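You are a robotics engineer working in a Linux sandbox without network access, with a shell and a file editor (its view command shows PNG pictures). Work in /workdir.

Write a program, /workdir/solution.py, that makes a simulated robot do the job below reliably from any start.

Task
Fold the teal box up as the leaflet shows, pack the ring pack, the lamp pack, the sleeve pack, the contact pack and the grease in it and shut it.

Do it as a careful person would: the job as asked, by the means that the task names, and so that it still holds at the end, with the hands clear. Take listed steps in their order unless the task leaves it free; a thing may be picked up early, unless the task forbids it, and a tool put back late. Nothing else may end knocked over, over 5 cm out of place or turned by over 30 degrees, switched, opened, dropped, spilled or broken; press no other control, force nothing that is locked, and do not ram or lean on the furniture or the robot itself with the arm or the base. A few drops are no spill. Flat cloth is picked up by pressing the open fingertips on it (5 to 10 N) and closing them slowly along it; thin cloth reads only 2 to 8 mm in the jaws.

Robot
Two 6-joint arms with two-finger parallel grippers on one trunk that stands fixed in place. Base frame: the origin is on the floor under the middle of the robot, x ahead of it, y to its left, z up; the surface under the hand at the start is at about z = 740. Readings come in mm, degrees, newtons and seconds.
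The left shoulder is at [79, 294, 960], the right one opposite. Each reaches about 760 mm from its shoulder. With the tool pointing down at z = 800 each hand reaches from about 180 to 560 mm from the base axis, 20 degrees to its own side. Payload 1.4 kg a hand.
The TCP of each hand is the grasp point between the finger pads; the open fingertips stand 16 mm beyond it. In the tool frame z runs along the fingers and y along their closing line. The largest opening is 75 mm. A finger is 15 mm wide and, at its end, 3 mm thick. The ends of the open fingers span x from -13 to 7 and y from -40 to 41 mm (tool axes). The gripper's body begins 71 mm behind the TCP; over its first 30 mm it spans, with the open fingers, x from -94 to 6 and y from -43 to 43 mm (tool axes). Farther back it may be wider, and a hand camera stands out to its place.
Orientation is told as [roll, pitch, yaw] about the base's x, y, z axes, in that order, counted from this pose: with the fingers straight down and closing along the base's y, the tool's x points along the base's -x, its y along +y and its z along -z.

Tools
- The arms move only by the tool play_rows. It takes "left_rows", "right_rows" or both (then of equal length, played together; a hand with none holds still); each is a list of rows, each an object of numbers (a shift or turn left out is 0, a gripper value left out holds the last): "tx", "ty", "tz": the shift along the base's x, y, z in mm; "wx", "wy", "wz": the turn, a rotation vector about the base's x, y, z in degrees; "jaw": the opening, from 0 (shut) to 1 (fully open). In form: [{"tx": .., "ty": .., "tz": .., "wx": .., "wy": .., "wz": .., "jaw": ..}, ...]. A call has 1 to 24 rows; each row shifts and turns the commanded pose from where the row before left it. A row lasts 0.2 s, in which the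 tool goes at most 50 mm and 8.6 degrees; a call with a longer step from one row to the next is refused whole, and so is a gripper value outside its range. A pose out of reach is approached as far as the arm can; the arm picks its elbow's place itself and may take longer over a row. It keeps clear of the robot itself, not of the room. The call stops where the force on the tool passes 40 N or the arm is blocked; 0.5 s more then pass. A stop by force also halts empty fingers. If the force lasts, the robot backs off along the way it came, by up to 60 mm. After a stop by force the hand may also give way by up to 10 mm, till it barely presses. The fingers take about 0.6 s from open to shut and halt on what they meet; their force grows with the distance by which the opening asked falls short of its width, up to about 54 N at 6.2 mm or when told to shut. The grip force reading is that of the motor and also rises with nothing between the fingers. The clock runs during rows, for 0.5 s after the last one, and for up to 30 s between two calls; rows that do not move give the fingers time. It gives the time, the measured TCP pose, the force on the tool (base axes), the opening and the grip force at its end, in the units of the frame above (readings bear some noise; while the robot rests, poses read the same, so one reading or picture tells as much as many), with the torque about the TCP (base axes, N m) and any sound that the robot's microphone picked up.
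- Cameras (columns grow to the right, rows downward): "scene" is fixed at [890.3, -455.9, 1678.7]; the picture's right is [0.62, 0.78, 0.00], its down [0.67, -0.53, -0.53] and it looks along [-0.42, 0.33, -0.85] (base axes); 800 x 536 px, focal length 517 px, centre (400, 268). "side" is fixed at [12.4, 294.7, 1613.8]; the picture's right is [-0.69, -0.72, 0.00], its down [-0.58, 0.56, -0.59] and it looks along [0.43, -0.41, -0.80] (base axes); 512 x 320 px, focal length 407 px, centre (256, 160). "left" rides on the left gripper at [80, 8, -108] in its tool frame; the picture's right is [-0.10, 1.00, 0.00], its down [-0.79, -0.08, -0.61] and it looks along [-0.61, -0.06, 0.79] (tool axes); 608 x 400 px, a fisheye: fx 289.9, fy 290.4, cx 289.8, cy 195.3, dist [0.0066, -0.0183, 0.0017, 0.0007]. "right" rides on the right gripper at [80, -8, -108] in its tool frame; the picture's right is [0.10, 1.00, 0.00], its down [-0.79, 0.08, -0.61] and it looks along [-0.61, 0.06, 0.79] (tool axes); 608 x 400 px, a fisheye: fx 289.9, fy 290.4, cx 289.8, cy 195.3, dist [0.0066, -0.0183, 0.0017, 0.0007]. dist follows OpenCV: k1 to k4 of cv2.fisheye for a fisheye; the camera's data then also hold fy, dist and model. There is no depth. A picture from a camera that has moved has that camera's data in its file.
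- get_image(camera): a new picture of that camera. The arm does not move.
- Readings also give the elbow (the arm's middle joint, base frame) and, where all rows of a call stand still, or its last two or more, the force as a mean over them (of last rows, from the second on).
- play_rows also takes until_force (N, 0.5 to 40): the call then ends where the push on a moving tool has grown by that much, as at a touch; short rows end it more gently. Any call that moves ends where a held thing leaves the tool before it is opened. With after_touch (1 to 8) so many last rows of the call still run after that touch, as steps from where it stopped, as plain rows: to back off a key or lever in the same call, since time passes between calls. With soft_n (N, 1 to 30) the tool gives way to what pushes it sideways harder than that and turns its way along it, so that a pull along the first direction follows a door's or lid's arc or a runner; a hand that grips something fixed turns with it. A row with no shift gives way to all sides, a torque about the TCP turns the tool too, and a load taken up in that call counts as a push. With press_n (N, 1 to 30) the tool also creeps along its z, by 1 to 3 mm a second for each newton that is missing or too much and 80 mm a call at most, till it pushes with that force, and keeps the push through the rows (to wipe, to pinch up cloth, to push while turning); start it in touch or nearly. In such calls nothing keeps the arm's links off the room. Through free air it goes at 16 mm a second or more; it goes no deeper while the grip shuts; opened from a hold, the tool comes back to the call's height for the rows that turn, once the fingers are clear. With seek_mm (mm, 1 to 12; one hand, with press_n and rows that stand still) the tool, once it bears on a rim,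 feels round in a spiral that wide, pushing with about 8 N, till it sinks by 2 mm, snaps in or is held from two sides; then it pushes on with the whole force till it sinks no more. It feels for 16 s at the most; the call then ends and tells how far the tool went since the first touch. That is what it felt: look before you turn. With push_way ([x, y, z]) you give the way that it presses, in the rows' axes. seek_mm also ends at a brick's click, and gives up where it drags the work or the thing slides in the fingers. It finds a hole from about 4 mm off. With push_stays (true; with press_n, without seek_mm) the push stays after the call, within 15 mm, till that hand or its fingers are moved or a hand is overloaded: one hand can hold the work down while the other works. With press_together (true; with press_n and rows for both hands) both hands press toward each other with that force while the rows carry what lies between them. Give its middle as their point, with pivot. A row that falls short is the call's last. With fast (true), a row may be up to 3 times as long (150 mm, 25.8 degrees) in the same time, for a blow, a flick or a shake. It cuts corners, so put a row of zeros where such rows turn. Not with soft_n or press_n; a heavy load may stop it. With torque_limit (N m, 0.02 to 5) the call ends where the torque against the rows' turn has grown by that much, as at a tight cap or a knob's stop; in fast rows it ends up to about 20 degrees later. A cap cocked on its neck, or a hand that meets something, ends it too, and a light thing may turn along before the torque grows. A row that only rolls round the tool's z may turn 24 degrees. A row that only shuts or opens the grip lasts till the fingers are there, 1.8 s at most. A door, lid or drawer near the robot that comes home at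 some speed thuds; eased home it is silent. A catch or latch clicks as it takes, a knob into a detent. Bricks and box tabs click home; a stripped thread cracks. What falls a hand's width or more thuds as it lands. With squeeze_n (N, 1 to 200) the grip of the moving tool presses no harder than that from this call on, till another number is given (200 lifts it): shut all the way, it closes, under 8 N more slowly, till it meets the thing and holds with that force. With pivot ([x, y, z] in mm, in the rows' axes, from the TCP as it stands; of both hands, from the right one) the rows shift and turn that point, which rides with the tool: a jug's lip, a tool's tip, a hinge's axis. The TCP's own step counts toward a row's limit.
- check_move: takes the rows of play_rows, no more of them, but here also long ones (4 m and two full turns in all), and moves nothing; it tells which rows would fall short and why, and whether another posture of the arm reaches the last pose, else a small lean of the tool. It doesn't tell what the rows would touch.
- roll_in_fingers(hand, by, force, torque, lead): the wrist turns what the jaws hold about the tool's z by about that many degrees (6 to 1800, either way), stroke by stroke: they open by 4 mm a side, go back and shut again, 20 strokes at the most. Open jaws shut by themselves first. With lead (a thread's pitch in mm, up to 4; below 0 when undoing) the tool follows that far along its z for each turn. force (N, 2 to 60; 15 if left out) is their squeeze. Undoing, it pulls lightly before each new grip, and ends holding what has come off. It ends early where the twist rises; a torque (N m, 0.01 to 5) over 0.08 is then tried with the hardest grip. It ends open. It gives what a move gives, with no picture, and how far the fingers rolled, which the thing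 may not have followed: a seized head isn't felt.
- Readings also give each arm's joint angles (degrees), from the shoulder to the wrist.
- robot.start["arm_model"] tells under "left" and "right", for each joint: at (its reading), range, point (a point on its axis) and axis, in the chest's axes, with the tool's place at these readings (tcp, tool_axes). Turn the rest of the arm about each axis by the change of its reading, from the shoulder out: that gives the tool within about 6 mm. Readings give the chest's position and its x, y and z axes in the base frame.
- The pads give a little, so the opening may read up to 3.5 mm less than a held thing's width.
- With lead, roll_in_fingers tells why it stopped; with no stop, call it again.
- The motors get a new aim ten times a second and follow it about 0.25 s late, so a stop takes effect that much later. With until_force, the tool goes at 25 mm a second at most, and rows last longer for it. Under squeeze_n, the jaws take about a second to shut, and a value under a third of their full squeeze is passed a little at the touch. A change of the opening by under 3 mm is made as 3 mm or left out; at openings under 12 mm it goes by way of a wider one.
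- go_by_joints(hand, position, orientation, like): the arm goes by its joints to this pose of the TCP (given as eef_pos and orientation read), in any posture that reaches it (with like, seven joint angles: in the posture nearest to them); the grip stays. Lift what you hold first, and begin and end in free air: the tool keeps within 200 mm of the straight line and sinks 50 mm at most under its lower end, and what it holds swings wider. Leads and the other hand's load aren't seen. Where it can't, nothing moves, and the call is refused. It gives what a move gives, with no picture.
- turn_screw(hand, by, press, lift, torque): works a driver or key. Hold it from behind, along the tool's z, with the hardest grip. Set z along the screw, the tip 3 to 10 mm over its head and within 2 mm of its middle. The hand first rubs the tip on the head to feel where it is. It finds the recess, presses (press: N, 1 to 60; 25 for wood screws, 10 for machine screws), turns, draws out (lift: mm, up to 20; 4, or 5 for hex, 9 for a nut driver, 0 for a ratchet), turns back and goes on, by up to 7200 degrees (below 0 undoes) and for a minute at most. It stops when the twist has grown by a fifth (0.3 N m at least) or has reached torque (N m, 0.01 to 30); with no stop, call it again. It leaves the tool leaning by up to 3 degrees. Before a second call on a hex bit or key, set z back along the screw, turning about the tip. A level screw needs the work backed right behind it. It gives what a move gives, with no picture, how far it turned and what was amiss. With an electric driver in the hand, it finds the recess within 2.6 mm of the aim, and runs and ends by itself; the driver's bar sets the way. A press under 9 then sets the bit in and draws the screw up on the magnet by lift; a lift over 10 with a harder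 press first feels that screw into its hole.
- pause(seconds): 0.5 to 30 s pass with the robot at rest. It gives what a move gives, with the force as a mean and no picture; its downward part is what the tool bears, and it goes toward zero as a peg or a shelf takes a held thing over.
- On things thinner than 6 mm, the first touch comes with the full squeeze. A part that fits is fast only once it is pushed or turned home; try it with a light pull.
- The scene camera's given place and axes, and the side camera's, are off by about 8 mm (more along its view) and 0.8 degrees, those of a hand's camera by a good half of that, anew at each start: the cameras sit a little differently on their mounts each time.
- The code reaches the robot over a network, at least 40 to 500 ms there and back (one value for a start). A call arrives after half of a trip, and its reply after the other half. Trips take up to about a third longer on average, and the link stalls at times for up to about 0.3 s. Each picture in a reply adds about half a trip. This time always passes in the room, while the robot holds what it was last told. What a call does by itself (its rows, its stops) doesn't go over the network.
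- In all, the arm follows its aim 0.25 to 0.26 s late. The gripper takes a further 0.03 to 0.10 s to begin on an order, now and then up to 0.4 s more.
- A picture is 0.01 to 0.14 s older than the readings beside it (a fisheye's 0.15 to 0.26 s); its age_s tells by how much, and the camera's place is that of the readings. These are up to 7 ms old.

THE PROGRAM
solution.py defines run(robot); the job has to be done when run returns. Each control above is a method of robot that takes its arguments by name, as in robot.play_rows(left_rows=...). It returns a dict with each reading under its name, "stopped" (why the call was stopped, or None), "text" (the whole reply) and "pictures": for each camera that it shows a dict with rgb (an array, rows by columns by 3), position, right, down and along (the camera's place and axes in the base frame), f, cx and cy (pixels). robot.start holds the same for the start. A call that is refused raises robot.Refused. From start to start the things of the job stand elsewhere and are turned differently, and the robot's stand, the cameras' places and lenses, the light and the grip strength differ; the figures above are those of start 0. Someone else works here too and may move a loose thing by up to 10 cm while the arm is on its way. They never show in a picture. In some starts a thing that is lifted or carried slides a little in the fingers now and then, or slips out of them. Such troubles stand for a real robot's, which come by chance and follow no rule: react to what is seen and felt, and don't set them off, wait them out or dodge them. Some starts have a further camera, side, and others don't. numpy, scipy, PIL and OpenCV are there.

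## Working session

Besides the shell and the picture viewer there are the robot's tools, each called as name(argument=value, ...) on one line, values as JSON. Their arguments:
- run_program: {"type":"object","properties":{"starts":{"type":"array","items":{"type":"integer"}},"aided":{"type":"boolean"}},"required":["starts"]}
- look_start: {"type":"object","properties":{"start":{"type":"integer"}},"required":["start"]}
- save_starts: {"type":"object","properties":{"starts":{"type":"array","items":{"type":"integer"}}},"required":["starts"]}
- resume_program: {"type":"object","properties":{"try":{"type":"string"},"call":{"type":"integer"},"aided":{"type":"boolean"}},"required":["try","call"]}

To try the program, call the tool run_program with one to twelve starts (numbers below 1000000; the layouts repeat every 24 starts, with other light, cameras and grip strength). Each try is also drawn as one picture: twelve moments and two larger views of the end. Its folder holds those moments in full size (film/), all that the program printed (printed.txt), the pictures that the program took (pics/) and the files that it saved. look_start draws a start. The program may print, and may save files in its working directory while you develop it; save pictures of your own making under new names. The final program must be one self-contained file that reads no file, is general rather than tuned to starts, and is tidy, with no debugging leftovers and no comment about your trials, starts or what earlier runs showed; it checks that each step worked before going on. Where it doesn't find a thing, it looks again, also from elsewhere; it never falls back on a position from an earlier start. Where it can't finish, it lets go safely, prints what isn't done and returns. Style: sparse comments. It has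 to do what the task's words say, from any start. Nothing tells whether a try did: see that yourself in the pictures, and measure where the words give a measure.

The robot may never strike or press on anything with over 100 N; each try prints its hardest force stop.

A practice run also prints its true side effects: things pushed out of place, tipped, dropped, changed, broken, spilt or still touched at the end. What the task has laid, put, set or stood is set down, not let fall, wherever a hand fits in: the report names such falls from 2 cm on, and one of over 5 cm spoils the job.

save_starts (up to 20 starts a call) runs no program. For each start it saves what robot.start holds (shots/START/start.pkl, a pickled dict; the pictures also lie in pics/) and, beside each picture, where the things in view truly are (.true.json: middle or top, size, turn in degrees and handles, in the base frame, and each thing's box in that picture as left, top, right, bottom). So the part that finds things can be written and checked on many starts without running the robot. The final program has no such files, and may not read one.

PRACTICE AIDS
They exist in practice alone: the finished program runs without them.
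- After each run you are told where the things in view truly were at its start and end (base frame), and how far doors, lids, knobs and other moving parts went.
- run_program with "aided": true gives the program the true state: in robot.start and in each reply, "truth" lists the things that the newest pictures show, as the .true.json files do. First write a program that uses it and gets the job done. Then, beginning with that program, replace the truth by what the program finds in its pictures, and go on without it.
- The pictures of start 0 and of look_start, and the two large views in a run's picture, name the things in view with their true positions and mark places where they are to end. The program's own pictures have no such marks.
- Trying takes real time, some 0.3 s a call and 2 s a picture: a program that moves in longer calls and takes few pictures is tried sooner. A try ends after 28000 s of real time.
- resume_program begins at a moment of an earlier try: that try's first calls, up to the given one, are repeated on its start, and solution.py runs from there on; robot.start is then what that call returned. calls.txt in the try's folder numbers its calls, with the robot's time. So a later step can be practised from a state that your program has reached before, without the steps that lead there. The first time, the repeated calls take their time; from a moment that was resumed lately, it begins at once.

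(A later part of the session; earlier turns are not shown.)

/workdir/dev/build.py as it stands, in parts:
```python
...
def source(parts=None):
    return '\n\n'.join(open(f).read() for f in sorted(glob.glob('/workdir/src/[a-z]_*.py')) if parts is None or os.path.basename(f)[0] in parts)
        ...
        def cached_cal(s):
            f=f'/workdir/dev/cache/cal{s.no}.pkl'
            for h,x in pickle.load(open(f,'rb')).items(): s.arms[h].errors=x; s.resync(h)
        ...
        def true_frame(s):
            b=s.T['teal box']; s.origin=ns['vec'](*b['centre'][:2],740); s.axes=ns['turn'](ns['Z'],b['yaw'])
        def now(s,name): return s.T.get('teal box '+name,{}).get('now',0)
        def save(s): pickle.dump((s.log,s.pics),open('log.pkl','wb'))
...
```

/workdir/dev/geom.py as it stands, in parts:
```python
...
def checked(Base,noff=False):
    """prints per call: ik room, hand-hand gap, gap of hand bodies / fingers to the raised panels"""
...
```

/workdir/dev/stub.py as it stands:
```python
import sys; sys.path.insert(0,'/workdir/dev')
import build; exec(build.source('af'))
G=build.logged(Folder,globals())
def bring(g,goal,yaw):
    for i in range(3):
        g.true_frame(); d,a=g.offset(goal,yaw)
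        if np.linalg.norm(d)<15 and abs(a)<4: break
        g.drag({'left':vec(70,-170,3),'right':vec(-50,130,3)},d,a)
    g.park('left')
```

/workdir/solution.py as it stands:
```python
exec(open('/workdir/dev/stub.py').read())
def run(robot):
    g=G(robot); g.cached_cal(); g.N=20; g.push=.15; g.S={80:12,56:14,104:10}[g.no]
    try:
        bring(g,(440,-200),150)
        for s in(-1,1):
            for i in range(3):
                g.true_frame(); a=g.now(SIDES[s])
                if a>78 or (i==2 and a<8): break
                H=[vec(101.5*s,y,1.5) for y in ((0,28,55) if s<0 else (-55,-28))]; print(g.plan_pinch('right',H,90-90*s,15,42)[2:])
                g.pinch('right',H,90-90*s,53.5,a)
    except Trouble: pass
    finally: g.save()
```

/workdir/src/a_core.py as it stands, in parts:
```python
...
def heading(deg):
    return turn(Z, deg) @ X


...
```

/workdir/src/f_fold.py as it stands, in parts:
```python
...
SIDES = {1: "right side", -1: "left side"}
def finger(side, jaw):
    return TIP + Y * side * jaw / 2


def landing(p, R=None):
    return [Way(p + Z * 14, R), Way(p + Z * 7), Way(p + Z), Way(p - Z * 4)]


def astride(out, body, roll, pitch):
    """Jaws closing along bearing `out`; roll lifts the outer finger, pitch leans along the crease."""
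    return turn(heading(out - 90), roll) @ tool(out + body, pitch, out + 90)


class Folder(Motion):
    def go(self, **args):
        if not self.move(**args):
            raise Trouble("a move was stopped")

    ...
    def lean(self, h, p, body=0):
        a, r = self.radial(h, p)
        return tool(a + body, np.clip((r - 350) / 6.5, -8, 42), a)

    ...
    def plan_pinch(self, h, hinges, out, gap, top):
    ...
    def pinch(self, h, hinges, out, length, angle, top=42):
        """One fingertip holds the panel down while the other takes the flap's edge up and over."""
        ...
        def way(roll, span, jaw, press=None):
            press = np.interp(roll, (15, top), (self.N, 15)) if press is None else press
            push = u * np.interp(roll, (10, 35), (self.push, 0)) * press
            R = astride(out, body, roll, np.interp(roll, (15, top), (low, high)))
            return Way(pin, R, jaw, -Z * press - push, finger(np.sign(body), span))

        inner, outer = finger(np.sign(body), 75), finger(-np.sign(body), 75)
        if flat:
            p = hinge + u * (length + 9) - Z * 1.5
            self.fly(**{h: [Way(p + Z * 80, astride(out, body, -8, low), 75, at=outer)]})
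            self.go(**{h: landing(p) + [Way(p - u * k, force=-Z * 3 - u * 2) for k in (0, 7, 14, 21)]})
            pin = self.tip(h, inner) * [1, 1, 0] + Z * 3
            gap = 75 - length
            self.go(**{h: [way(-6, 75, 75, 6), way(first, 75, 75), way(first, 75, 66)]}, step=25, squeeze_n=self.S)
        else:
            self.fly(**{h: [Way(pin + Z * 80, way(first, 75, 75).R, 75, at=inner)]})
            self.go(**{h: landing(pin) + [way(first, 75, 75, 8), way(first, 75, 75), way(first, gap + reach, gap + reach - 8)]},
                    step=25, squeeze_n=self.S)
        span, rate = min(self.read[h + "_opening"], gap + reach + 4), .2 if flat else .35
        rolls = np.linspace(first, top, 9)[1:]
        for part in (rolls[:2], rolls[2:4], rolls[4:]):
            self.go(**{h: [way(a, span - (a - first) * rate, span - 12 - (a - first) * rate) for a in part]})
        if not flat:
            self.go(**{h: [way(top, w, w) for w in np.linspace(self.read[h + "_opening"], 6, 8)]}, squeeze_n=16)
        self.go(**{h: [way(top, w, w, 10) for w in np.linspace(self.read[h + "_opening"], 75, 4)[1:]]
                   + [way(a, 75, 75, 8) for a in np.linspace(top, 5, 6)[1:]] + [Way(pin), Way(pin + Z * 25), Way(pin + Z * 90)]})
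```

run_program(starts=[80,104], aided=true)

```text
start 80: the program ran to its end; ended at 119 s after 48 calls; force stops 0; side effects: none; picture: runs/026_start80/film.png
truly, at the start (base frame, mm): teal box middle [505.0, 21.0, 741.0], turned 161.0 degrees; ring pack middle [612.0, 309.0, 750.0], turned -54.0 degrees; teal box inside top [505.0, 19.0, 743.0], turned 161.0 degrees; lamp pack middle [536.0, 373.0, 751.0], turned -38.0 degrees; sleeve pack middle [393.0, 244.0, 750.0], turned -137.0 degrees; contact pack middle [462.0, 310.0, 749.0], turned 155.0 degrees; grease middle [301.0, 219.0, 750.0], turned -89.0 degrees; teal box right back ear middle [347.0, -43.0, 741.0], turned to 0.0 degrees (shut 90.0, open 0.0); teal box right side middle [384.0, 63.0, 741.0], turned to 0.0 degrees (shut 90.0, open 0.0); teal box right lid wing middle [320.0, -152.0, 741.0], turned to 0.0 degrees (shut 90.0, open 0.0); teal box back wall middle [468.0, -86.0, 741.0], turned to -0.0 degrees (shut 90.0, open 0.0); teal box right front ear middle [422.0, 169.0, 741.0], turned to -0.0 degrees (shut 90.0, open 0.0); teal box lid middle [432.0, -188.0, 741.0], turned to 0.0 degrees (shut 90.0, open 0.0); green patch lead middle [287.0, 473.0, 743.0]; green patch plug middle [405.0, 439.0, 745.0], turned -78.0 degrees; teal box front wall middle [543.0, 128.0, 741.0], turned to -0.0 degrees (shut 90.0, open 0.0)
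truly, at the end (base frame, mm): teal box middle [437.0, -200.0, 742.0], turned 145.0 degrees; ring pack middle [612.0, 309.0, 750.0], turned -54.0 degrees; teal box inside top [436.0, -202.0, 743.0], turned 145.0 degrees; lamp pack middle [536.0, 373.0, 751.0], turned -38.0 degrees; sleeve pack middle [393.0, 244.0, 750.0], turned -137.0 degrees; contact pack middle [462.0, 310.0, 749.0], turned 155.0 degrees; grease middle [301.0, 219.0, 750.0], turned -89.0 degrees; teal box right side middle [338.0, -132.0, 761.0], turned to 46.5 degrees (shut 90.0, open 0.0); teal box right front ear middle [402.0, -40.0, 761.0], turned to 0.0 degrees (shut 90.0, open 0.0); teal box right back ear middle [274.0, -225.0, 761.0], turned to -0.0 degrees (shut 90.0, open 0.0); teal box front wall middle [501.0, -107.0, 742.0], turned to 0.0 degrees (shut 90.0, open 0.0); teal box wall top middle [518.0, -83.0, 742.0], turned to -0.1 degrees (shut 90.0, open 0.0); teal box back wall middle [373.0, -294.0, 742.0], turned to 0.0 degrees (shut 90.0, open 0.0); teal box inner wall middle [535.0, -58.0, 742.0], turned to 0.0 degrees (shut 90.0, open 0.0); green patch plug middle [405.0, 439.0, 745.0], turned -78.0 degrees; green patch lead middle [287.0, 473.0, 743.0]
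truly, parts that move: teal box right back ear turns from 90 (shut) to 0 (open) degrees: 0 at the start, 0 to 0 on the way, -0 at the end; teal box right side turns from 90 (shut) to 0 (open) degrees: 0 at the start, 0 to 86.5 on the way, 46.5 at the end; teal box right lid wing turns from 90 (shut) to 0 (open) degrees: 0 at the start, 0 to 0.1 on the way, 0.1 at the end; teal box back wall turns from 90 (shut) to 0 (open) degrees: -0 at the start, -0 to 0.1 on the way, 0 at the end; teal box right front ear turns from 90 (shut) to 0 (open) degrees: -0 at the start, -0 to -0 on the way, 0 at the end; teal box lid turns from 90 (shut) to 0 (open) degrees: 0 at the start, 0 to 0 on the way, -0 at the end; teal box front wall turns from 90 (shut) to 0 (open) degrees: -0 at the start, -0 to 0.2 on the way, 0 at the end; teal box inner wall turns from 90 (shut) to 0 (open) degrees: -0 at the start, -0 to 0.1 on the way, 0 at the end

start 104: the program ran to its end; ended at 103 s after 41 calls; force stops 0; side effects: none; picture: runs/026_start104/film.png
truly, at the start (base frame, mm): teal box middle [505.0, 21.0, 741.0], turned 161.0 degrees; ring pack middle [612.0, 309.0, 750.0], turned -54.0 degrees; teal box inside top [505.0, 19.0, 743.0], turned 161.0 degrees; lamp pack middle [536.0, 373.0, 751.0], turned -38.0 degrees; sleeve pack middle [393.0, 244.0, 750.0], turned -137.0 degrees; contact pack middle [462.0, 310.0, 749.0], turned 155.0 degrees; grease middle [301.0, 219.0, 750.0], turned -89.0 degrees; teal box right back ear middle [347.0, -43.0, 741.0], turned to 0.0 degrees (shut 90.0, open 0.0); teal box right side middle [384.0, 63.0, 741.0], turned to 0.0 degrees (shut 90.0, open 0.0); teal box right lid wing middle [320.0, -152.0, 741.0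], turned to 0.0 degrees (shut 90.0, open 0.0); green patch plug middle [405.0, 439.0, 745.0], turned -78.0 degrees; teal box right front ear middle [422.0, 169.0, 741.0], turned to -0.0 degrees (shut 90.0, open 0.0); teal box back wall middle [468.0, -86.0, 741.0], turned to -0.0 degrees (shut 90.0, open 0.0); green patch lead middle [287.0, 473.0, 743.0]; teal box lid middle [432.0, -188.0, 741.0], turned to 0.0 degrees (shut 90.0, open 0.0); green patch plug middle [382.0, 551.0, 745.0], turned -78.0 degrees
truly, at the end (base frame, mm): teal box middle [404.0, -172.0, 742.0], turned 148.0 degrees; ring pack middle [612.0, 309.0, 750.0], turned -54.0 degrees; teal box inside top [403.0, -174.0, 743.0], turned 148.0 degrees; lamp pack middle [536.0, 373.0, 751.0], turned -38.0 degrees; sleeve pack middle [393.0, 244.0, 750.0], turned -137.0 degrees; contact pack middle [462.0, 310.0, 749.0], turned 155.0 degrees; grease middle [301.0, 219.0, 750.0], turned -89.0 degrees; teal box right side middle [296.0, -104.0, 744.0], turned to 5.1 degrees (shut 90.0, open 0.0); teal box right front ear middle [356.0, -9.0, 744.0], turned to 0.1 degrees (shut 90.0, open 0.0); teal box front wall middle [465.0, -77.0, 742.0], turned to 0.1 degrees (shut 90.0, open 0.0); teal box wall top middle [481.0, -51.0, 742.0], turned to -0.0 degrees (shut 90.0, open 0.0); teal box inner wall middle [496.0, -27.0, 742.0], turned to 0.0 degrees (shut 90.0, open 0.0); teal box right back ear middle [236.0, -199.0, 744.0], turned to -0.0 degrees (shut 90.0, open 0.0); teal box back wall middle [343.0, -268.0, 742.0], turned to 0.0 degrees (shut 90.0, open 0.0); green patch plug middle [405.0, 439.0, 745.0], turned -78.0 degrees; green patch lead middle [287.0, 473.0, 743.0]
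truly, parts that move: teal box right back ear turns from 90 (shut) to 0 (open) degrees: 0 at the start, 0 to 0 on the way, -0 at the end; teal box right side turns from 90 (shut) to 0 (open) degrees: 0 at the start, 0 to 12.5 on the way, 5.1 at the end; teal box right lid wing turns from 90 (shut) to 0 (open) degrees: 0 at the start, 0 to 0.1 on the way, 0.1 at the end; teal box right front ear turns from 90 (shut) to 0 (open) degrees: -0 at the start, -0 to 0.1 on the way, 0.1 at the end; teal box back wall turns from 90 (shut) to 0 (open) degrees: -0 at the start, -0 to 0.1 on the way, 0 at the end; teal box lid turns from 90 (shut) to 0 (open) degrees: 0 at the start, -0.1 to 0 on the way, -0.1 at the end; teal box inner wall turns from 90 (shut) to 0 (open) degrees: -0 at the start, -0 to 0.1 on the way, 0 at the end; teal box left back ear turns from 90 (shut) to 0 (open) degrees: 0 at the start, 0 to 0 on the way, 0 at the end
```

```bash
cd /workdir; for d in runs/026*; do echo $d; cat $d/out.txt | grep -v ' l\[' | sed 's/ | [0-9,-]* $//' | cut -c1-220; done
```

```text
runs/026_start104
(90, 12, 0)
#7 pinch t=21 r[-166 57 81] e[-2 2 1] F[-6 -3 0] o75/0
#8 go t=23 r[-152 56 0] e[-9 1 0] F[-2 2 3] o75/0
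#9 go t=26 r[-82 59 -1] e[-4 3 -4] F[-3 -1 18] o67/7
#10 go t=28 r[-81 59 -2] e[-4 3 -5] F[-7 -2 16] o65/11 | 440,-197,149 L=14
#11 go t=29 r[-79 58 -2] e[-1 3 -5] F[-3 2 14] o51/0 | 437,-195,149 L=8
#12 go t=31 r[-78 56 -4] e[-1 1 -7] F[-4 0 10] o47/0
#13 go t=34 r[-77 58 90] e[0 2 -3] F[3 2 -1] o75/0
(90, 8, 0)
#14 pinch t=36 r[-163 54 81] e[1 -1 1] F[8 5 -1] o75/0
#15 go t=39 r[-150 54 0] e[-7 -1 0] F[-6 -1 1] o75/1
#16 go t=41 r[-80 56 -1] e[-5 2 -4] F[-6 -3 17] o67/9
#17 go t=43 r[-80 57 -2] e[-5 2 -5] F[-6 -1 16] o63/6 | 430,-190,148 L=22
#18 go t=45 r[-78 57 -3] e[-3 2 -6] F[-5 -2 14] o58/8 | 427,-188,148 L=32
#19 go t=47 r[-75 53 -3] e[0 -1 -6] F[-3 0 9] o47/0 | 417,-181,148 L=16
#20 go t=50 r[-78 56 91] e[-3 2 -2] F[-4 -3 -2] o75/0
(90, 0, 0)
#21 pinch t=52 r[-88 54 84] e[-3 -1 1] F[0 0 1] o75/0
#22 go t=55 r[-84 53 -1] e[1 -2 -4] F[-2 1 18] o68/9 | 416,-180,148 L=17
#23 go t=57 r[-83 54 -2] e[2 -1 -5] F[-5 -1 19] o64/8 | 415,-180,148 L=30
#24 go t=59 r[-84 53 -1] e[1 -2 -4] F[-4 0 15] o62/7 | 415,-180,148 L=43
#25 go t=61 r[-86 51 -1] e[-1 -4 -4] F[-4 2 13] o49/1 | 405,-173,148 L=53
#26 go t=63 r[-100 51 14] e[-15 -4 11] F[-7 1 15] o48/12 | 405,-173,148 L=57
#27 go t=67 r[-88 56 92] e[-3 1 -1] F[-7 -4 -1] o75/0 | 404,-172,148 L=27
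(-90, 0, -8)
#28 pinch t=70 r[165 -56 80] e[1 -1 0] F[0 -1 1] o75/0
#29 go t=72 r[151 -55 3] e[8 0 3] F[3 0 4] o75/0
#30 go t=79 r[81 -56 2] e[5 -1 -1] F[1 0 21] o73/6
#31 go t=81 r[76 -55 1] e[-1 0 -2] F[2 0 20] o58/0
#32 go t=82 r[75 -54 0] e[-1 0 -3] F[5 4 19] o57/0
#33 go t=84 r[74 -55 -1] e[-2 0 -4] F[1 0 13] o50/0
#34 go t=88 r[75 -57 90] e[-2 -2 -3] F[0 1 -2] o75/0
(-90, 0, -8)
#35 pinch t=89 r[161 -55 78] e[-3 0 -2] F[-1 -4 -1] o75/0
#36 go t=92 r[154 -55 2] e[11 0 2] F[5 4 5] o75/0
#37 go t=94 r[84 -55 2] e[5 0 -1] F[1 1 20] o70/12
#38 go t=96 r[85 -54 2] e[6 1 -1] F[6 2 18] o69/8 | 404,-172,148 R=12
#39 go t=98 r[79 -54 0] e[-1 1 -3] F[0 -3 19] o52/0 | 404,-172,148 R=5
#40 go t=99 r[79 -54 -1] e[0 1 -4] F[6 4 15] o49/0
#41 go t=102 r[84 -54 87] e[5 1 -6] F[-2 -2 -2] o75/0
runs/026_start80
(90, 12, 0)
#7 pinch t=20 r[-166 56 82] e[-2 1 2] F[9 5 -1] o75/0
#8 go t=23 r[-152 55 1] e[-9 0 1] F[-6 -2 2] o75/1
#9 go t=25 r[-82 60 0] e[-4 4 -3] F[0 -2 18] o66/0
#10 go t=27 r[-82 59 -1] e[-5 4 -4] F[-10 -2 17] o64/7 | 440,-197,149 L=14
#11 go t=28 r[-78 58 -1] e[0 3 -4] F[-3 -1 15] o50/0 | 439,-196,149 L=2
#12 go t=30 r[-78 56 -3] e[0 0 -6] F[-3 -1 12] o43/0
#13 go t=34 r[-76 58 91] e[1 3 -2] F[-2 -2 -3] o75/0
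(90, 12, 0)
#14 pinch t=36 r[-164 54 83] e[0 -1 3] F[-2 -3 -1] o75/0
#15 go t=38 r[-149 54 1] e[-6 -1 1] F[-8 -3 2] o75/0
#16 go t=40 r[-78 56 0] e[-3 2 -3] F[2 1 20] o68/12
#17 go t=42 r[-79 57 -1] e[-4 3 -4] F[-8 -2 17] o65/8 | 434,-192,149 L=16
#18 go t=43 r[-78 57 -2] e[-3 3 -5] F[-6 1 16] o56/0 | 431,-191,149 L=8
#19 go t=45 r[-76 54 -2] e[-1 0 -5] F[-6 -1 10] o46/0
#20 go t=48 r[-75 57 92] e[0 3 -1] F[-2 -2 -2] o75/0
(90, 4, 0)
#21 pinch t=50 r[-87 56 85] e[0 1 2] F[6 4 0] o75/0
#22 go t=53 r[-84 55 -1] e[2 0 -4] F[0 1 18] o67/10 | 427,-188,148 L=9
#23 go t=55 r[-84 56 -1] e[3 1 -4] F[-5 -1 18] o65/10 | 427,-188,148 L=22
#24 go t=57 r[-86 54 -1] e[0 -1 -4] F[-3 -1 15] o53/4 | 421,-184,148 L=27
#25 go t=58 r[-89 53 0] e[-3 -2 -3] F[-5 -1 13] o49/10 | 419,-183,148 L=44
#26 go t=61 r[-102 54 14] e[-16 -1 11] F[-5 0 15] o48/11 | 419,-182,148 L=48
#27 go t=64 r[-86 58 88] e[0 3 -5] F[6 4 -1] o75/0 | 419,-182,148 L=21
(-90, 0, -8)
#28 pinch t=67 r[165 -30 78] e[1 -2 -2] F[-1 -4 0] o75/0
#29 go t=70 r[150 -29 3] e[7 -1 3] F[3 1 3] o75/1
#30 go t=76 r[81 -29 3] e[5 0 0] F[0 0 21] o72/13
#31 go t=77 r[80 -27 3] e[4 1 0] F[6 -2 20] o71/9 | 421,-184,148 R=12
#32 go t=79 r[75 -27 0] e[-1 1 -3] F[3 2 18] o54/0 | 421,-185,148 R=8
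#33 go t=81 r[75 -27 -1] e[-1 2 -4] F[3 3 13] o51/0
#34 go t=84 r[77 -28 90] e[1 0 -3] F[-1 -2 -2] o75/0
(-90, 0, -12)
#35 pinch t=86 r[163 -27 79] e[-1 1 -1] F[-1 -7 -1] o75/0
#36 go t=88 r[151 -28 3] e[8 0 3] F[4 2 4] o75/2
#37 go t=95 r[82 -28 3] e[6 0 0] F[0 2 22] o71/10
#38 go t=97 r[81 -27 2] e[4 1 -1] F[5 -1 20] o70/13 | 422,-185,148 R=21
#39 go t=99 r[81 -26 2] e[4 1 -1] F[3 -2 18] o67/8 | 422,-185,148 R=37
#40 go t=100 r[81 -25 1] e[5 2 -2] F[7 2 15] o54/0 | 426,-190,147 R=57
#41 go t=104 r[79 -27 89] e[3 1 -4] F[-1 0 -3] o75/0 | 431,-194,146 R=26
(-90, 0, -12)
#42 pinch t=105 r[82 -30 86] e[0 -2 3] F[0 0 1] o75/0
#43 go t=108 r[83 -30 2] e[1 -2 -1] F[3 1 20] o67/9
#44 go t=110 r[83 -29 2] e[1 -1 -1] F[3 2 18] o56/4 | 434,-197,146 R=39
#45 go t=111 r[85 -30 0] e[3 -2 -3] F[4 0 16] o48/1 | 436,-199,146 R=50
#46 go t=113 r[86 -31 1] e[4 -3 -2] F[3 0 14] o42/9 | 437,-200,145 R=74
#47 go t=116 r[97 -31 20] e[15 -3 17] F[0 -2 18] o31/10 | 437,-200,145 R=86
#48 go t=119 r[84 -28 90] e[2 0 -3] F[0 0 -3] o75/0 | 437,-200,145 R=46
```

```bash
cd /workdir
cat runs/020_start8/solution.py; cat runs/020_start8/out.txt | cut -c1-200;  cat runs/020_start80/out.txt | cut -c1-200; cat runs/009_start56/out.txt | cut -c1-200
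```

```text
import sys; sys.path.insert(0,'/workdir/dev')
import build; exec(build.source('a')); exec(open('/workdir/dev/exp.py').read())
G=build.logged(Motion,globals())
def run(robot):
    g=G(robot); g.cached_cal(); strict(g)
    try:
        drag(g,(385,-100),165)
        (two if g.no==8 else one)(g)
    except Trouble: pass
    finally: g.save()
#1 drag t=2 l[3 -165 46] e[3 0 3] F[-4 -1 -1] o0/41 r[-51 188 46] e[-1 -2 3] F[1 1 0] o0/41 | 505,21,161 
#2 drag t=6 l[102 21 2] e[1 9 -1] F[0 -1 4] o0/41 r[24 371 1] e[6 10 -2] F[1 -1 2] o0/41 | 403,-85,162 
#3 drag t=8 l[103 14 101] e[3 1 -2] F[-4 1 -1] o0/42 r[20 362 100] e[2 1 -3] F[1 1 -4] o0/41 | 402,-85,162 
#4 hold t=10 l[35 -50 93] e[0 0 0] F[-6 2 0] o0/42 | 402,-85,162 
#5 hold t=13 l[39 -53 1] e[4 -3 -2] F[2 0 18] o0/41 | 402,-85,162 
#6 stroke t=16 r[-166 47 91] e[-1 2 1] F[5 3 -1] o75/0 | 402,-85,162 
#7 stroke press t=19 l[38 -52 1] e[3 -2 -2] F[4 0 17] o0/42 r[-150 47 -3] e[5 2 -3] F[-3 3 3] o75/0 | 402,-85,161 
#8 stroke lift t=20 r[-150 48 4] e[3 3 -6] F[-9 -1 -2] o75/0 | 402,-85,161 L=6
#9 stroke press t=23 l[38 -52 1] e[3 -2 -2] F[5 -1 17] o0/42 r[-148 46 -3] e[7 1 -3] F[-9 -1 3] o75/0 | 401,-86,161 L=0
#10 stroke lift t=25 r[-103 56 15] e[42 11 -15] F[-4 -5 -2] o75/0 | 398,-86,159 
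#11 stroke up t=27 ['right hand out of reach, approached as far as the arm can: row 1 (row 1: the arm would meet the other arm; short by 10.0 mm and 1.0 degrees)'] r[-60 55 24] e[42 10 -5] F[-2 -1 -1]
#1 drag t=2 l[2 -166 44] e[2 -1 1] F[8 1 1] o0/42 r[-49 189 46] e[1 -1 3] F[2 1 1] o0/42 | 505,21,161 
#2 drag t=6 l[99 20 1] e[-1 8 -2] F[-3 -2 3] o0/42 r[18 363 3] e[0 2 0] F[-2 -4 5] o0/42 | 410,-80,162 
#3 drag t=8 l[102 14 100] e[2 2 -3] F[-2 0 -2] o0/42 r[21 361 100] e[3 0 -3] F[0 -1 -1] o0/42 | 410,-80,162 
#4 park t=10 l[263 -237 160] e[-3 -2 0] F[-5 -2 0] o0/42 | 410,-80,162 
#5 pinch t=13 ['right hand out of reach, approached as far as the arm can: row 9 (row 9: joint 4 at its end (1 is at the shoulder); short by 15.0 mm and 6.0 degrees)'] r[-185 57 91] e[-20 2 1] F[13 11
#3 hold t=7   l[ -6.2 131.7  -0.8] d[-6.4  1.7 21.3] F[-2  0  3] o0 | [-4  2  1] 0 t0 
#4 over t=8   r[ -3.1 324.3  66.9] d[-3.2  2.7  0.8] F[7 0 1] o70 | [-4  2  1] 0 t0 
#5 down t=10   r[ -2.8 322.3   6.3] d[-2.9  0.7  7.3] F[1 1 7] o70 | [-4  2  1] 0 t0 
#6 in t=12   r[ -0.9 311.4   4.8] d[-1.1 19.8  2.8] F[4 5 4] o71 | [-4  2  1] 0 t0 
#8 arc25 t=14   r[  0.1 310.2  13.6] d[ 0.  20.8 -7.2] F[ 0  5 -2] o71 | [-4  1  1] 0 t0 Lid=2
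#9 arc50 t=15   r[  1.8 308.   22. ] d[ 1.7 24.6 -6.7] F[ 0  4 -2] o71 | [-6 -1  1] -1 t0 Lid=5
#10 arc75 t=16   r[  3.2 300.9  27.6] d[ 3.1 26.4 -5.6] F[-6  2 -2] o71 | [-9 -6  2] -2 t0 Lid=6
#12 off t=18   r[ -1.9 314.2  59.9] d[-2.  -0.7 -1.3] F[-2 -1 -1] o70 | [ -9 -10   1] -2 t0 lid flap=1
#13 pause t=21   | [ -9 -10   1] -2 t0 lid flap=1
```

View /workdir/start0/pics/000_right.png

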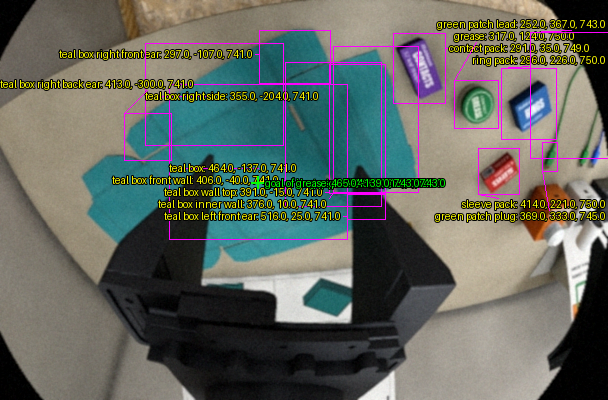

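```bash
cd /workdir; cat >> src/f_fold.py <<'E'

    def hold(self, h, p, R, press=20):
        self.fly(**{h: [Way(p + Z * 80, R, 0, at=TIP)]})
        self.go(**{h: landing(p) + [Way(p, force=-Z * press)]}, step=20)

    def stroke(self, hinge, out, length, start, end, body, pitch, preload=5.5):
        """Waypoints for the pad of one open finger that takes a flap's edge up and lays the flap over."""
        u, at = heading(out), finger(-np.sign(body), 75)
        R = astride(out, body, -5, pitch)
        ways = []
        for a in np.arange(start, end + 1, 5.0):
            c, s = np.cos(np.radians(a)), np.sin(np.radians(a))
            if a <= 85:
                z = np.clip(length * (s - np.sin(np.radians(start))), 0, 29)
                p, force = u * (length * c + 1.5 * s) + Z * z, -u * preload + Z * np.interp(a, (0, 15, 45, 70), (0, 1.5, 1, 0))
            else:
                normal = Z * c - u * s
                p, force = (u * c + Z * s) * 28 - normal * 1.5, normal * 5
            ways.append(Way(hinge + p - Z * 1.5 * (a <= 85), R, 75, force, at))
        return ways
E
cat > solution.py <<'E'
exec(open('/workdir/dev/stub.py').read())
def run(robot):
    g=G(robot); g.cached_cal(); F={80:5,104:6.5}[g.no]
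    try:
        g.true_frame(); p=vec(70,-75,3); g.hold('left',p,g.lean('left',p),20)
        W=g.stroke(vec(-101.5,55,1.5),180,53.5,0,165,90,12,F); p=W[0].point-X*9
        g.fly(right=[Way(p+Z*80,W[0].R,75,at=W[0].at)])
        g.go(right=landing(p)+[Way(p,force=-Z*3),Way(W[0].point,force=-Z*3+X*(F+1.5))],step=12)
        for a,b in((0,4),(4,8),(8,13),(13,19),(19,26),(26,34)): g.go(right=W[a:b],step=12)
        g.go(right=[Way(W[-1].point+Z*30),Way(W[-1].point+Z*90)])
    except Trouble: pass
    finally: g.save()
E
cd dev; cat > t.py <<'E'
import build,geom; from geom import *
exec(build.source('af')); G=checked(Folder,True); g=G(); g.put(440,-197,149); g.cached_cal=g.save=lambda:0; g.no=80; G=lambda r:g
exec(open('../solution.py').read().split('\n',1)[1]); run(0)
E
python3 t.py
```

```text
hold  t=2 room 23 gap 14 body 134 ltable
go  t=5 room 35 gap 18 body 54 ltable
run  t=8 room 16 gap 36 body 170 rtable
go  t=11 room 20 gap 122 body 86 rtable
go  t=12 room 30 gap 119 body 94 rtable
go  t=14 room 31 gap 113 body 112 rtable
go  t=16 room 33 gap 97 body 118 rtable
go  t=18 room 40 gap 72 body 118 rtable
go  t=20 room 43 gap 55 body 113 rtable
go  t=23 room 47 gap 45 body 98 rtable
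go  t=24 room 33 gap 41 body 128 rtable
```

resume_program(try="026_start80", call=6, aided=true)

```text
start 80: the program ran to its end; ended at 44 s after 11 calls; force stops 0; side effects: kitbox is still touched; picture: runs/027_start80/film.png
truly, at the start (base frame, mm): teal box middle [505.0, 21.0, 741.0], turned 161.0 degrees; ring pack middle [612.0, 309.0, 750.0], turned -54.0 degrees; teal box inside top [505.0, 19.0, 743.0], turned 161.0 degrees; lamp pack middle [536.0, 373.0, 751.0], turned -38.0 degrees; sleeve pack middle [393.0, 244.0, 750.0], turned -137.0 degrees; contact pack middle [462.0, 310.0, 749.0], turned 155.0 degrees; grease middle [301.0, 219.0, 750.0], turned -89.0 degrees; teal box right back ear middle [347.0, -43.0, 741.0], turned to 0.0 degrees (shut 90.0, open 0.0); teal box right side middle [384.0, 63.0, 741.0], turned to 0.0 degrees (shut 90.0, open 0.0); teal box right lid wing middle [320.0, -152.0, 741.0], turned to 0.0 degrees (shut 90.0, open 0.0); teal box back wall middle [468.0, -86.0, 741.0], turned to -0.0 degrees (shut 90.0, open 0.0); teal box right front ear middle [422.0, 169.0, 741.0], turned to -0.0 degrees (shut 90.0, open 0.0); teal box lid middle [432.0, -188.0, 741.0], turned to 0.0 degrees (shut 90.0, open 0.0); green patch lead middle [287.0, 473.0, 743.0]; green patch plug middle [405.0, 439.0, 745.0], turned -78.0 degrees; teal box front wall middle [543.0, 128.0, 741.0], turned to -0.0 degrees (shut 90.0, open 0.0)
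truly, at the end (base frame, mm): teal box middle [434.0, -199.0, 742.0], turned 145.0 degrees; ring pack middle [612.0, 309.0, 750.0], turned -54.0 degrees; teal box inside top [433.0, -200.0, 743.0], turned 145.0 degrees; lamp pack middle [536.0, 373.0, 751.0], turned -38.0 degrees; sleeve pack middle [393.0, 244.0, 750.0], turned -137.0 degrees; contact pack middle [462.0, 310.0, 749.0], turned 155.0 degrees; grease middle [301.0, 219.0, 750.0], turned -89.0 degrees; teal box right front ear middle [393.0, -34.0, 742.0], turned to 0.1 degrees (shut 90.0, open 0.0); teal box front wall middle [498.0, -106.0, 742.0], turned to 0.1 degrees (shut 90.0, open 0.0); teal box right side middle [329.0, -126.0, 742.0], turned to 0.0 degrees (shut 90.0, open 0.0); teal box wall top middle [515.0, -81.0, 742.0], turned to -0.0 degrees (shut 90.0, open 0.0); teal box inner wall middle [532.0, -57.0, 742.0], turned to 0.1 degrees (shut 90.0, open 0.0); teal box back wall middle [370.0, -292.0, 742.0], turned to 0.0 degrees (shut 90.0, open 0.0); teal box left side middle [540.0, -272.0, 742.0], turned to 0.6 degrees (shut 90.0, open 0.0); teal box left back ear middle [476.0, -364.0, 742.0], turned to 0.0 degrees (shut 90.0, open 0.0); teal box right back ear middle [265.0, -219.0, 742.0], turned to 0.0 degrees (shut 90.0, open 0.0)
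truly, parts that move: teal box right back ear turns from 90 (shut) to 0 (open) degrees: 0 at the start, 0 to 0 on the way, 0 at the end; teal box right side turns from 90 (shut) to 0 (open) degrees: 0 at the start, 0 to 0 on the way, 0 at the end; teal box right lid wing turns from 90 (shut) to 0 (open) degrees: 0 at the start, 0 to 0.1 on the way, 0.1 at the end; teal box back wall turns from 90 (shut) to 0 (open) degrees: -0 at the start, -0.1 to -0 on the way, 0 at the end; teal box right front ear turns from 90 (shut) to 0 (open) degrees: -0 at the start, -0 to 0.1 on the way, 0.1 at the end; teal box lid turns from 90 (shut) to 0 (open) degrees: 0 at the start, 0 to 0 on the way, 0 at the end; teal box front wall turns from 90 (shut) to 0 (open) degrees: -0 at the start, -0 to 0.1 on the way, 0.1 at the end; teal box inner wall turns from 90 (shut) to 0 (open) degrees: -0 at the start, -0 to 0.1 on the way, 0.1 at the end
```

resume_program(try="026_start104", call=6, aided=true)

```text
start 104: the program ran to its end; ended at 45 s after 11 calls; force stops 0; side effects: kitbox is still touched; picture: runs/028_start104/film.png
truly, at the start (base frame, mm): teal box middle [505.0, 21.0, 741.0], turned 161.0 degrees; ring pack middle [612.0, 309.0, 750.0], turned -54.0 degrees; teal box inside top [505.0, 19.0, 743.0], turned 161.0 degrees; lamp pack middle [536.0, 373.0, 751.0], turned -38.0 degrees; sleeve pack middle [393.0, 244.0, 750.0], turned -137.0 degrees; contact pack middle [462.0, 310.0, 749.0], turned 155.0 degrees; grease middle [301.0, 219.0, 750.0], turned -89.0 degrees; teal box right back ear middle [347.0, -43.0, 741.0], turned to 0.0 degrees (shut 90.0, open 0.0); teal box right side middle [384.0, 63.0, 741.0], turned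 to 0.0 degrees (shut 90.0, open 0.0); teal box right lid wing middle [320.0, -152.0, 741.0], turned to 0.0 degrees (shut 90.0, open 0.0); green patch plug middle [405.0, 439.0, 745.0], turned -78.0 degrees; teal box right front ear middle [422.0, 169.0, 741.0], turned to -0.0 degrees (shut 90.0, open 0.0); teal box back wall middle [468.0, -86.0, 741.0], turned to -0.0 degrees (shut 90.0, open 0.0); green patch lead middle [287.0, 473.0, 743.0]; teal box lid middle [432.0, -188.0, 741.0], turned to 0.0 degrees (shut 90.0, open 0.0); green patch plug middle [382.0, 551.0, 745.0], turned -78.0 degrees
truly, at the end (base frame, mm): teal box middle [420.0, -200.0, 742.0], turned 138.0 degrees; ring pack middle [612.0, 309.0, 750.0], turned -54.0 degrees; teal box inside top [419.0, -202.0, 743.0], turned 138.0 degrees; lamp pack middle [536.0, 373.0, 751.0], turned -38.0 degrees; sleeve pack middle [393.0, 244.0, 750.0], turned -137.0 degrees; contact pack middle [462.0, 310.0, 749.0], turned 155.0 degrees; grease middle [301.0, 219.0, 750.0], turned -89.0 degrees; teal box right front ear middle [400.0, -31.0, 742.0], turned to 0.1 degrees (shut 90.0, open 0.0); teal box front wall middle [496.0, -116.0, 742.0], turned to 0.0 degrees (shut 90.0, open 0.0); teal box right side middle [325.0, -115.0, 742.0], turned to 0.0 degrees (shut 90.0, open 0.0); teal box wall top middle [516.0, -94.0, 742.0], turned to -0.0 degrees (shut 90.0, open 0.0); teal box inner wall middle [535.0, -72.0, 742.0], turned to 0.0 degrees (shut 90.0, open 0.0); teal box left side middle [515.0, -286.0, 742.0], turned to -0.0 degrees (shut 90.0, open 0.0); teal box back wall middle [344.0, -285.0, 742.0], turned to 0.0 degrees (shut 90.0, open 0.0); teal box left back ear middle [439.0, -370.0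, 742.0], turned to 0.1 degrees (shut 90.0, open 0.0); teal box right back ear middle [249.0, -198.0, 742.0], turned to 0.0 degrees (shut 90.0, open 0.0)
truly, parts that move: teal box right back ear turns from 90 (shut) to 0 (open) degrees: 0 at the start, 0 to 0 on the way, 0 at the end; teal box right side turns from 90 (shut) to 0 (open) degrees: 0 at the start, 0 to 0 on the way, 0 at the end; teal box right lid wing turns from 90 (shut) to 0 (open) degrees: 0 at the start, 0 to 0.1 on the way, 0.1 at the end; teal box right front ear turns from 90 (shut) to 0 (open) degrees: -0 at the start, -0 to 0.1 on the way, 0.1 at the end; teal box back wall turns from 90 (shut) to 0 (open) degrees: -0 at the start, -0 to -0 on the way, 0 at the end; teal box lid turns from 90 (shut) to 0 (open) degrees: 0 at the start, -0.1 to 0 on the way, -0.1 at the end; teal box inner wall turns from 90 (shut) to 0 (open) degrees: -0 at the start, -0 to 0.1 on the way, 0 at the end; teal box left back ear turns from 90 (shut) to 0 (open) degrees: 0 at the start, 0 to 0.1 on the way, 0.1 at the end
```

```bash
cd /workdir; cat runs/027*/out.txt runs/028*/out.txt | cut -c1-200
```

```text
#1 hold t=20 l[78 -76 85] e[8 -1 2] F[7 -2 -1] o0/42 | 442,-197,149 
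#2 go t=24 l[78 -75 0] e[8 0 -3] F[-4 0 15] o0/42 | 442,-197,149 
#3 run t=26 r[-165 58 82] e[-1 3 2] F[9 4 0] o75/0 | 442,-197,149 
#4 go t=30 r[-148 60 0] e[7 5 0] F[-4 2 2] o75/2 | 440,-198,148 
#5 go t=32 r[-144 68 7] e[10 13 -7] F[-6 1 -3] o75/2 | 435,-199,146 L=5
#6 go t=33 r[-109 63 22] e[38 8 -7] F[-7 -3 -2] o75/0 | 434,-199,145 L=1
#7 go t=35 r[-87 67 20] e[43 12 -9] F[6 3 0] o75/0 | 434,-199,145 
#8 go t=37 r[-60 67 20] e[43 12 -10] F[-4 -2 0] o75/0 | 434,-199,145 
#9 go t=40 r[-44 69 11] e[43 14 -14] F[-2 1 0] o75/0 | 434,-199,145 
#10 go t=42 r[-47 68 4] e[28 13 -6] F[2 -1 3] o74/0 | 434,-199,145 
#11 go t=44 r[-73 56 97] e[2 1 -4] F[-1 -1 -2] o75/0 | 434,-199,145 
#1 hold t=21 l[71 -74 84] e[1 1 1] F[-6 1 0] o0/41 | 442,-198,149 
#2 go t=24 l[73 -76 1] e[3 -1 -2] F[1 1 16] o0/42 | 442,-198,149 
#3 run t=26 r[-165 56 79] e[-1 1 -1] F[-5 -3 0] o75/0 | 442,-198,149 
#4 go t=31 r[-149 56 -2] e[6 1 -2] F[-11 -2 2] o75/0 | 440,-198,148 
#5 go t=33 r[-125 62 4] e[29 7 -10] F[-5 -2 0] o75/0 | 420,-200,138 
#6 go t=34 r[-97 66 18] e[49 11 -11] F[-3 -1 -1] o75/0 | 420,-200,138 
#7 go t=36 r[-75 67 15] e[54 12 -14] F[-4 -2 -1] o75/0 | 420,-200,138 
#8 go t=38 r[-60 64 18] e[43 9 -11] F[-4 -2 -1] o75/0 | 420,-200,138 
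#9 go t=41 r[-43 67 7] e[44 12 -18] F[-1 -2 0] o75/0 | 420,-200,138 
#10 go t=43 r[-44 67 4] e[31 12 -7] F[-1 -1 6] o75/0 | 420,-200,138 
#11 go t=45 r[-72 54 92] e[2 -1 -8] F[2 1 -3] o75/0 | 420,-200,138 
```

```bash
cd /workdir
python3 - <<'E'
s=open('src/f_fold.py').read()
s=s.replace("""        rolls = np.linspace(first, top, 9)[1:]
        for part in (rolls[:2], rolls[2:4], rolls[4:]):
            self.go(**{h: [way(a, span - (a - first) * rate, span - 12 - (a - first) * rate) for a in part]})
        if not flat:
            self.go(**{h: [way(top, w, w) for w in np.linspace(self.read[h + "_opening"], 6, 8)]}, squeeze_n=16)
""","""        rolls = np.linspace(first, top, 17)[1:]
        for part in np.split(rolls, 4):
            self.go(**{h: [way(a, span - (a - first) * rate, span - 14 - (a - first) * rate) for a in part]})
        if angle > 18:
            self.go(**{h: [way(top, w, w) for w in np.linspace(self.read[h + "_opening"], 6, 8)]}, squeeze_n=14)
""").replace("way(first, 75, 75), way(first, 75, 66)]","way(first, 75, 75), way(first, 75, 62)]")
open('src/f_fold.py','w').write(s)
E
cat > dev/brief.py <<'E'
import sys,re
for f in sys.argv[1:]:
    print(f[5:-8],end='')
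    for l in open(f):
        if ' l[' in l or not l.startswith('#'):
            if not l.startswith('#'): print('\n'+l.strip(),end='')
            continue
        m=re.search(r' o(\d+/\d+)',l); a=re.findall(r' ([A-Za-z]+=-?\d+)',l); F=re.search(r'F\[-?\d+ -?\d+ (-?\d+)\]',l); b=re.search(r'\| (\S+)',l)
        if 'stopped' in l or 'reach' in l: print(' !!',l[:150],end='')
        if ' pinch ' in l: print(' ',l.split()[0],b.group(1),end=':')
        elif m and int(F.group(1))>6: print(f" N{F.group(1)} {m.group(1)}{' '+a[0] if a else ''},",end='')
        elif a: print(' ->',*a,end='')
    print()
E
cat > solution.py <<'E'
exec(open('/workdir/dev/stub.py').read())
def run(robot):
    g=G(robot); g.cached_cal(); g.N=24; g.push=.1; g.S={80:6.5,56:9.5,104:8}[g.no]
    try:
        bring(g,(440,-200),150)
        for s in(-1,1):
            for i in range(5):
                g.true_frame(); a=g.now(SIDES[s])
                if a>78 or (i==3 and a<8): break
                H=[vec(101.5*s,y,1.5) for y in ((0,28,55) if s<0 else (-55,-28))]; print(g.plan_pinch('right',H,90-90*s,15,42)[2:])
                g.pinch('right',H,90-90*s,53.5,a)
    except Trouble: pass
    finally: g.save()
E
```

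```text
(no output)
```

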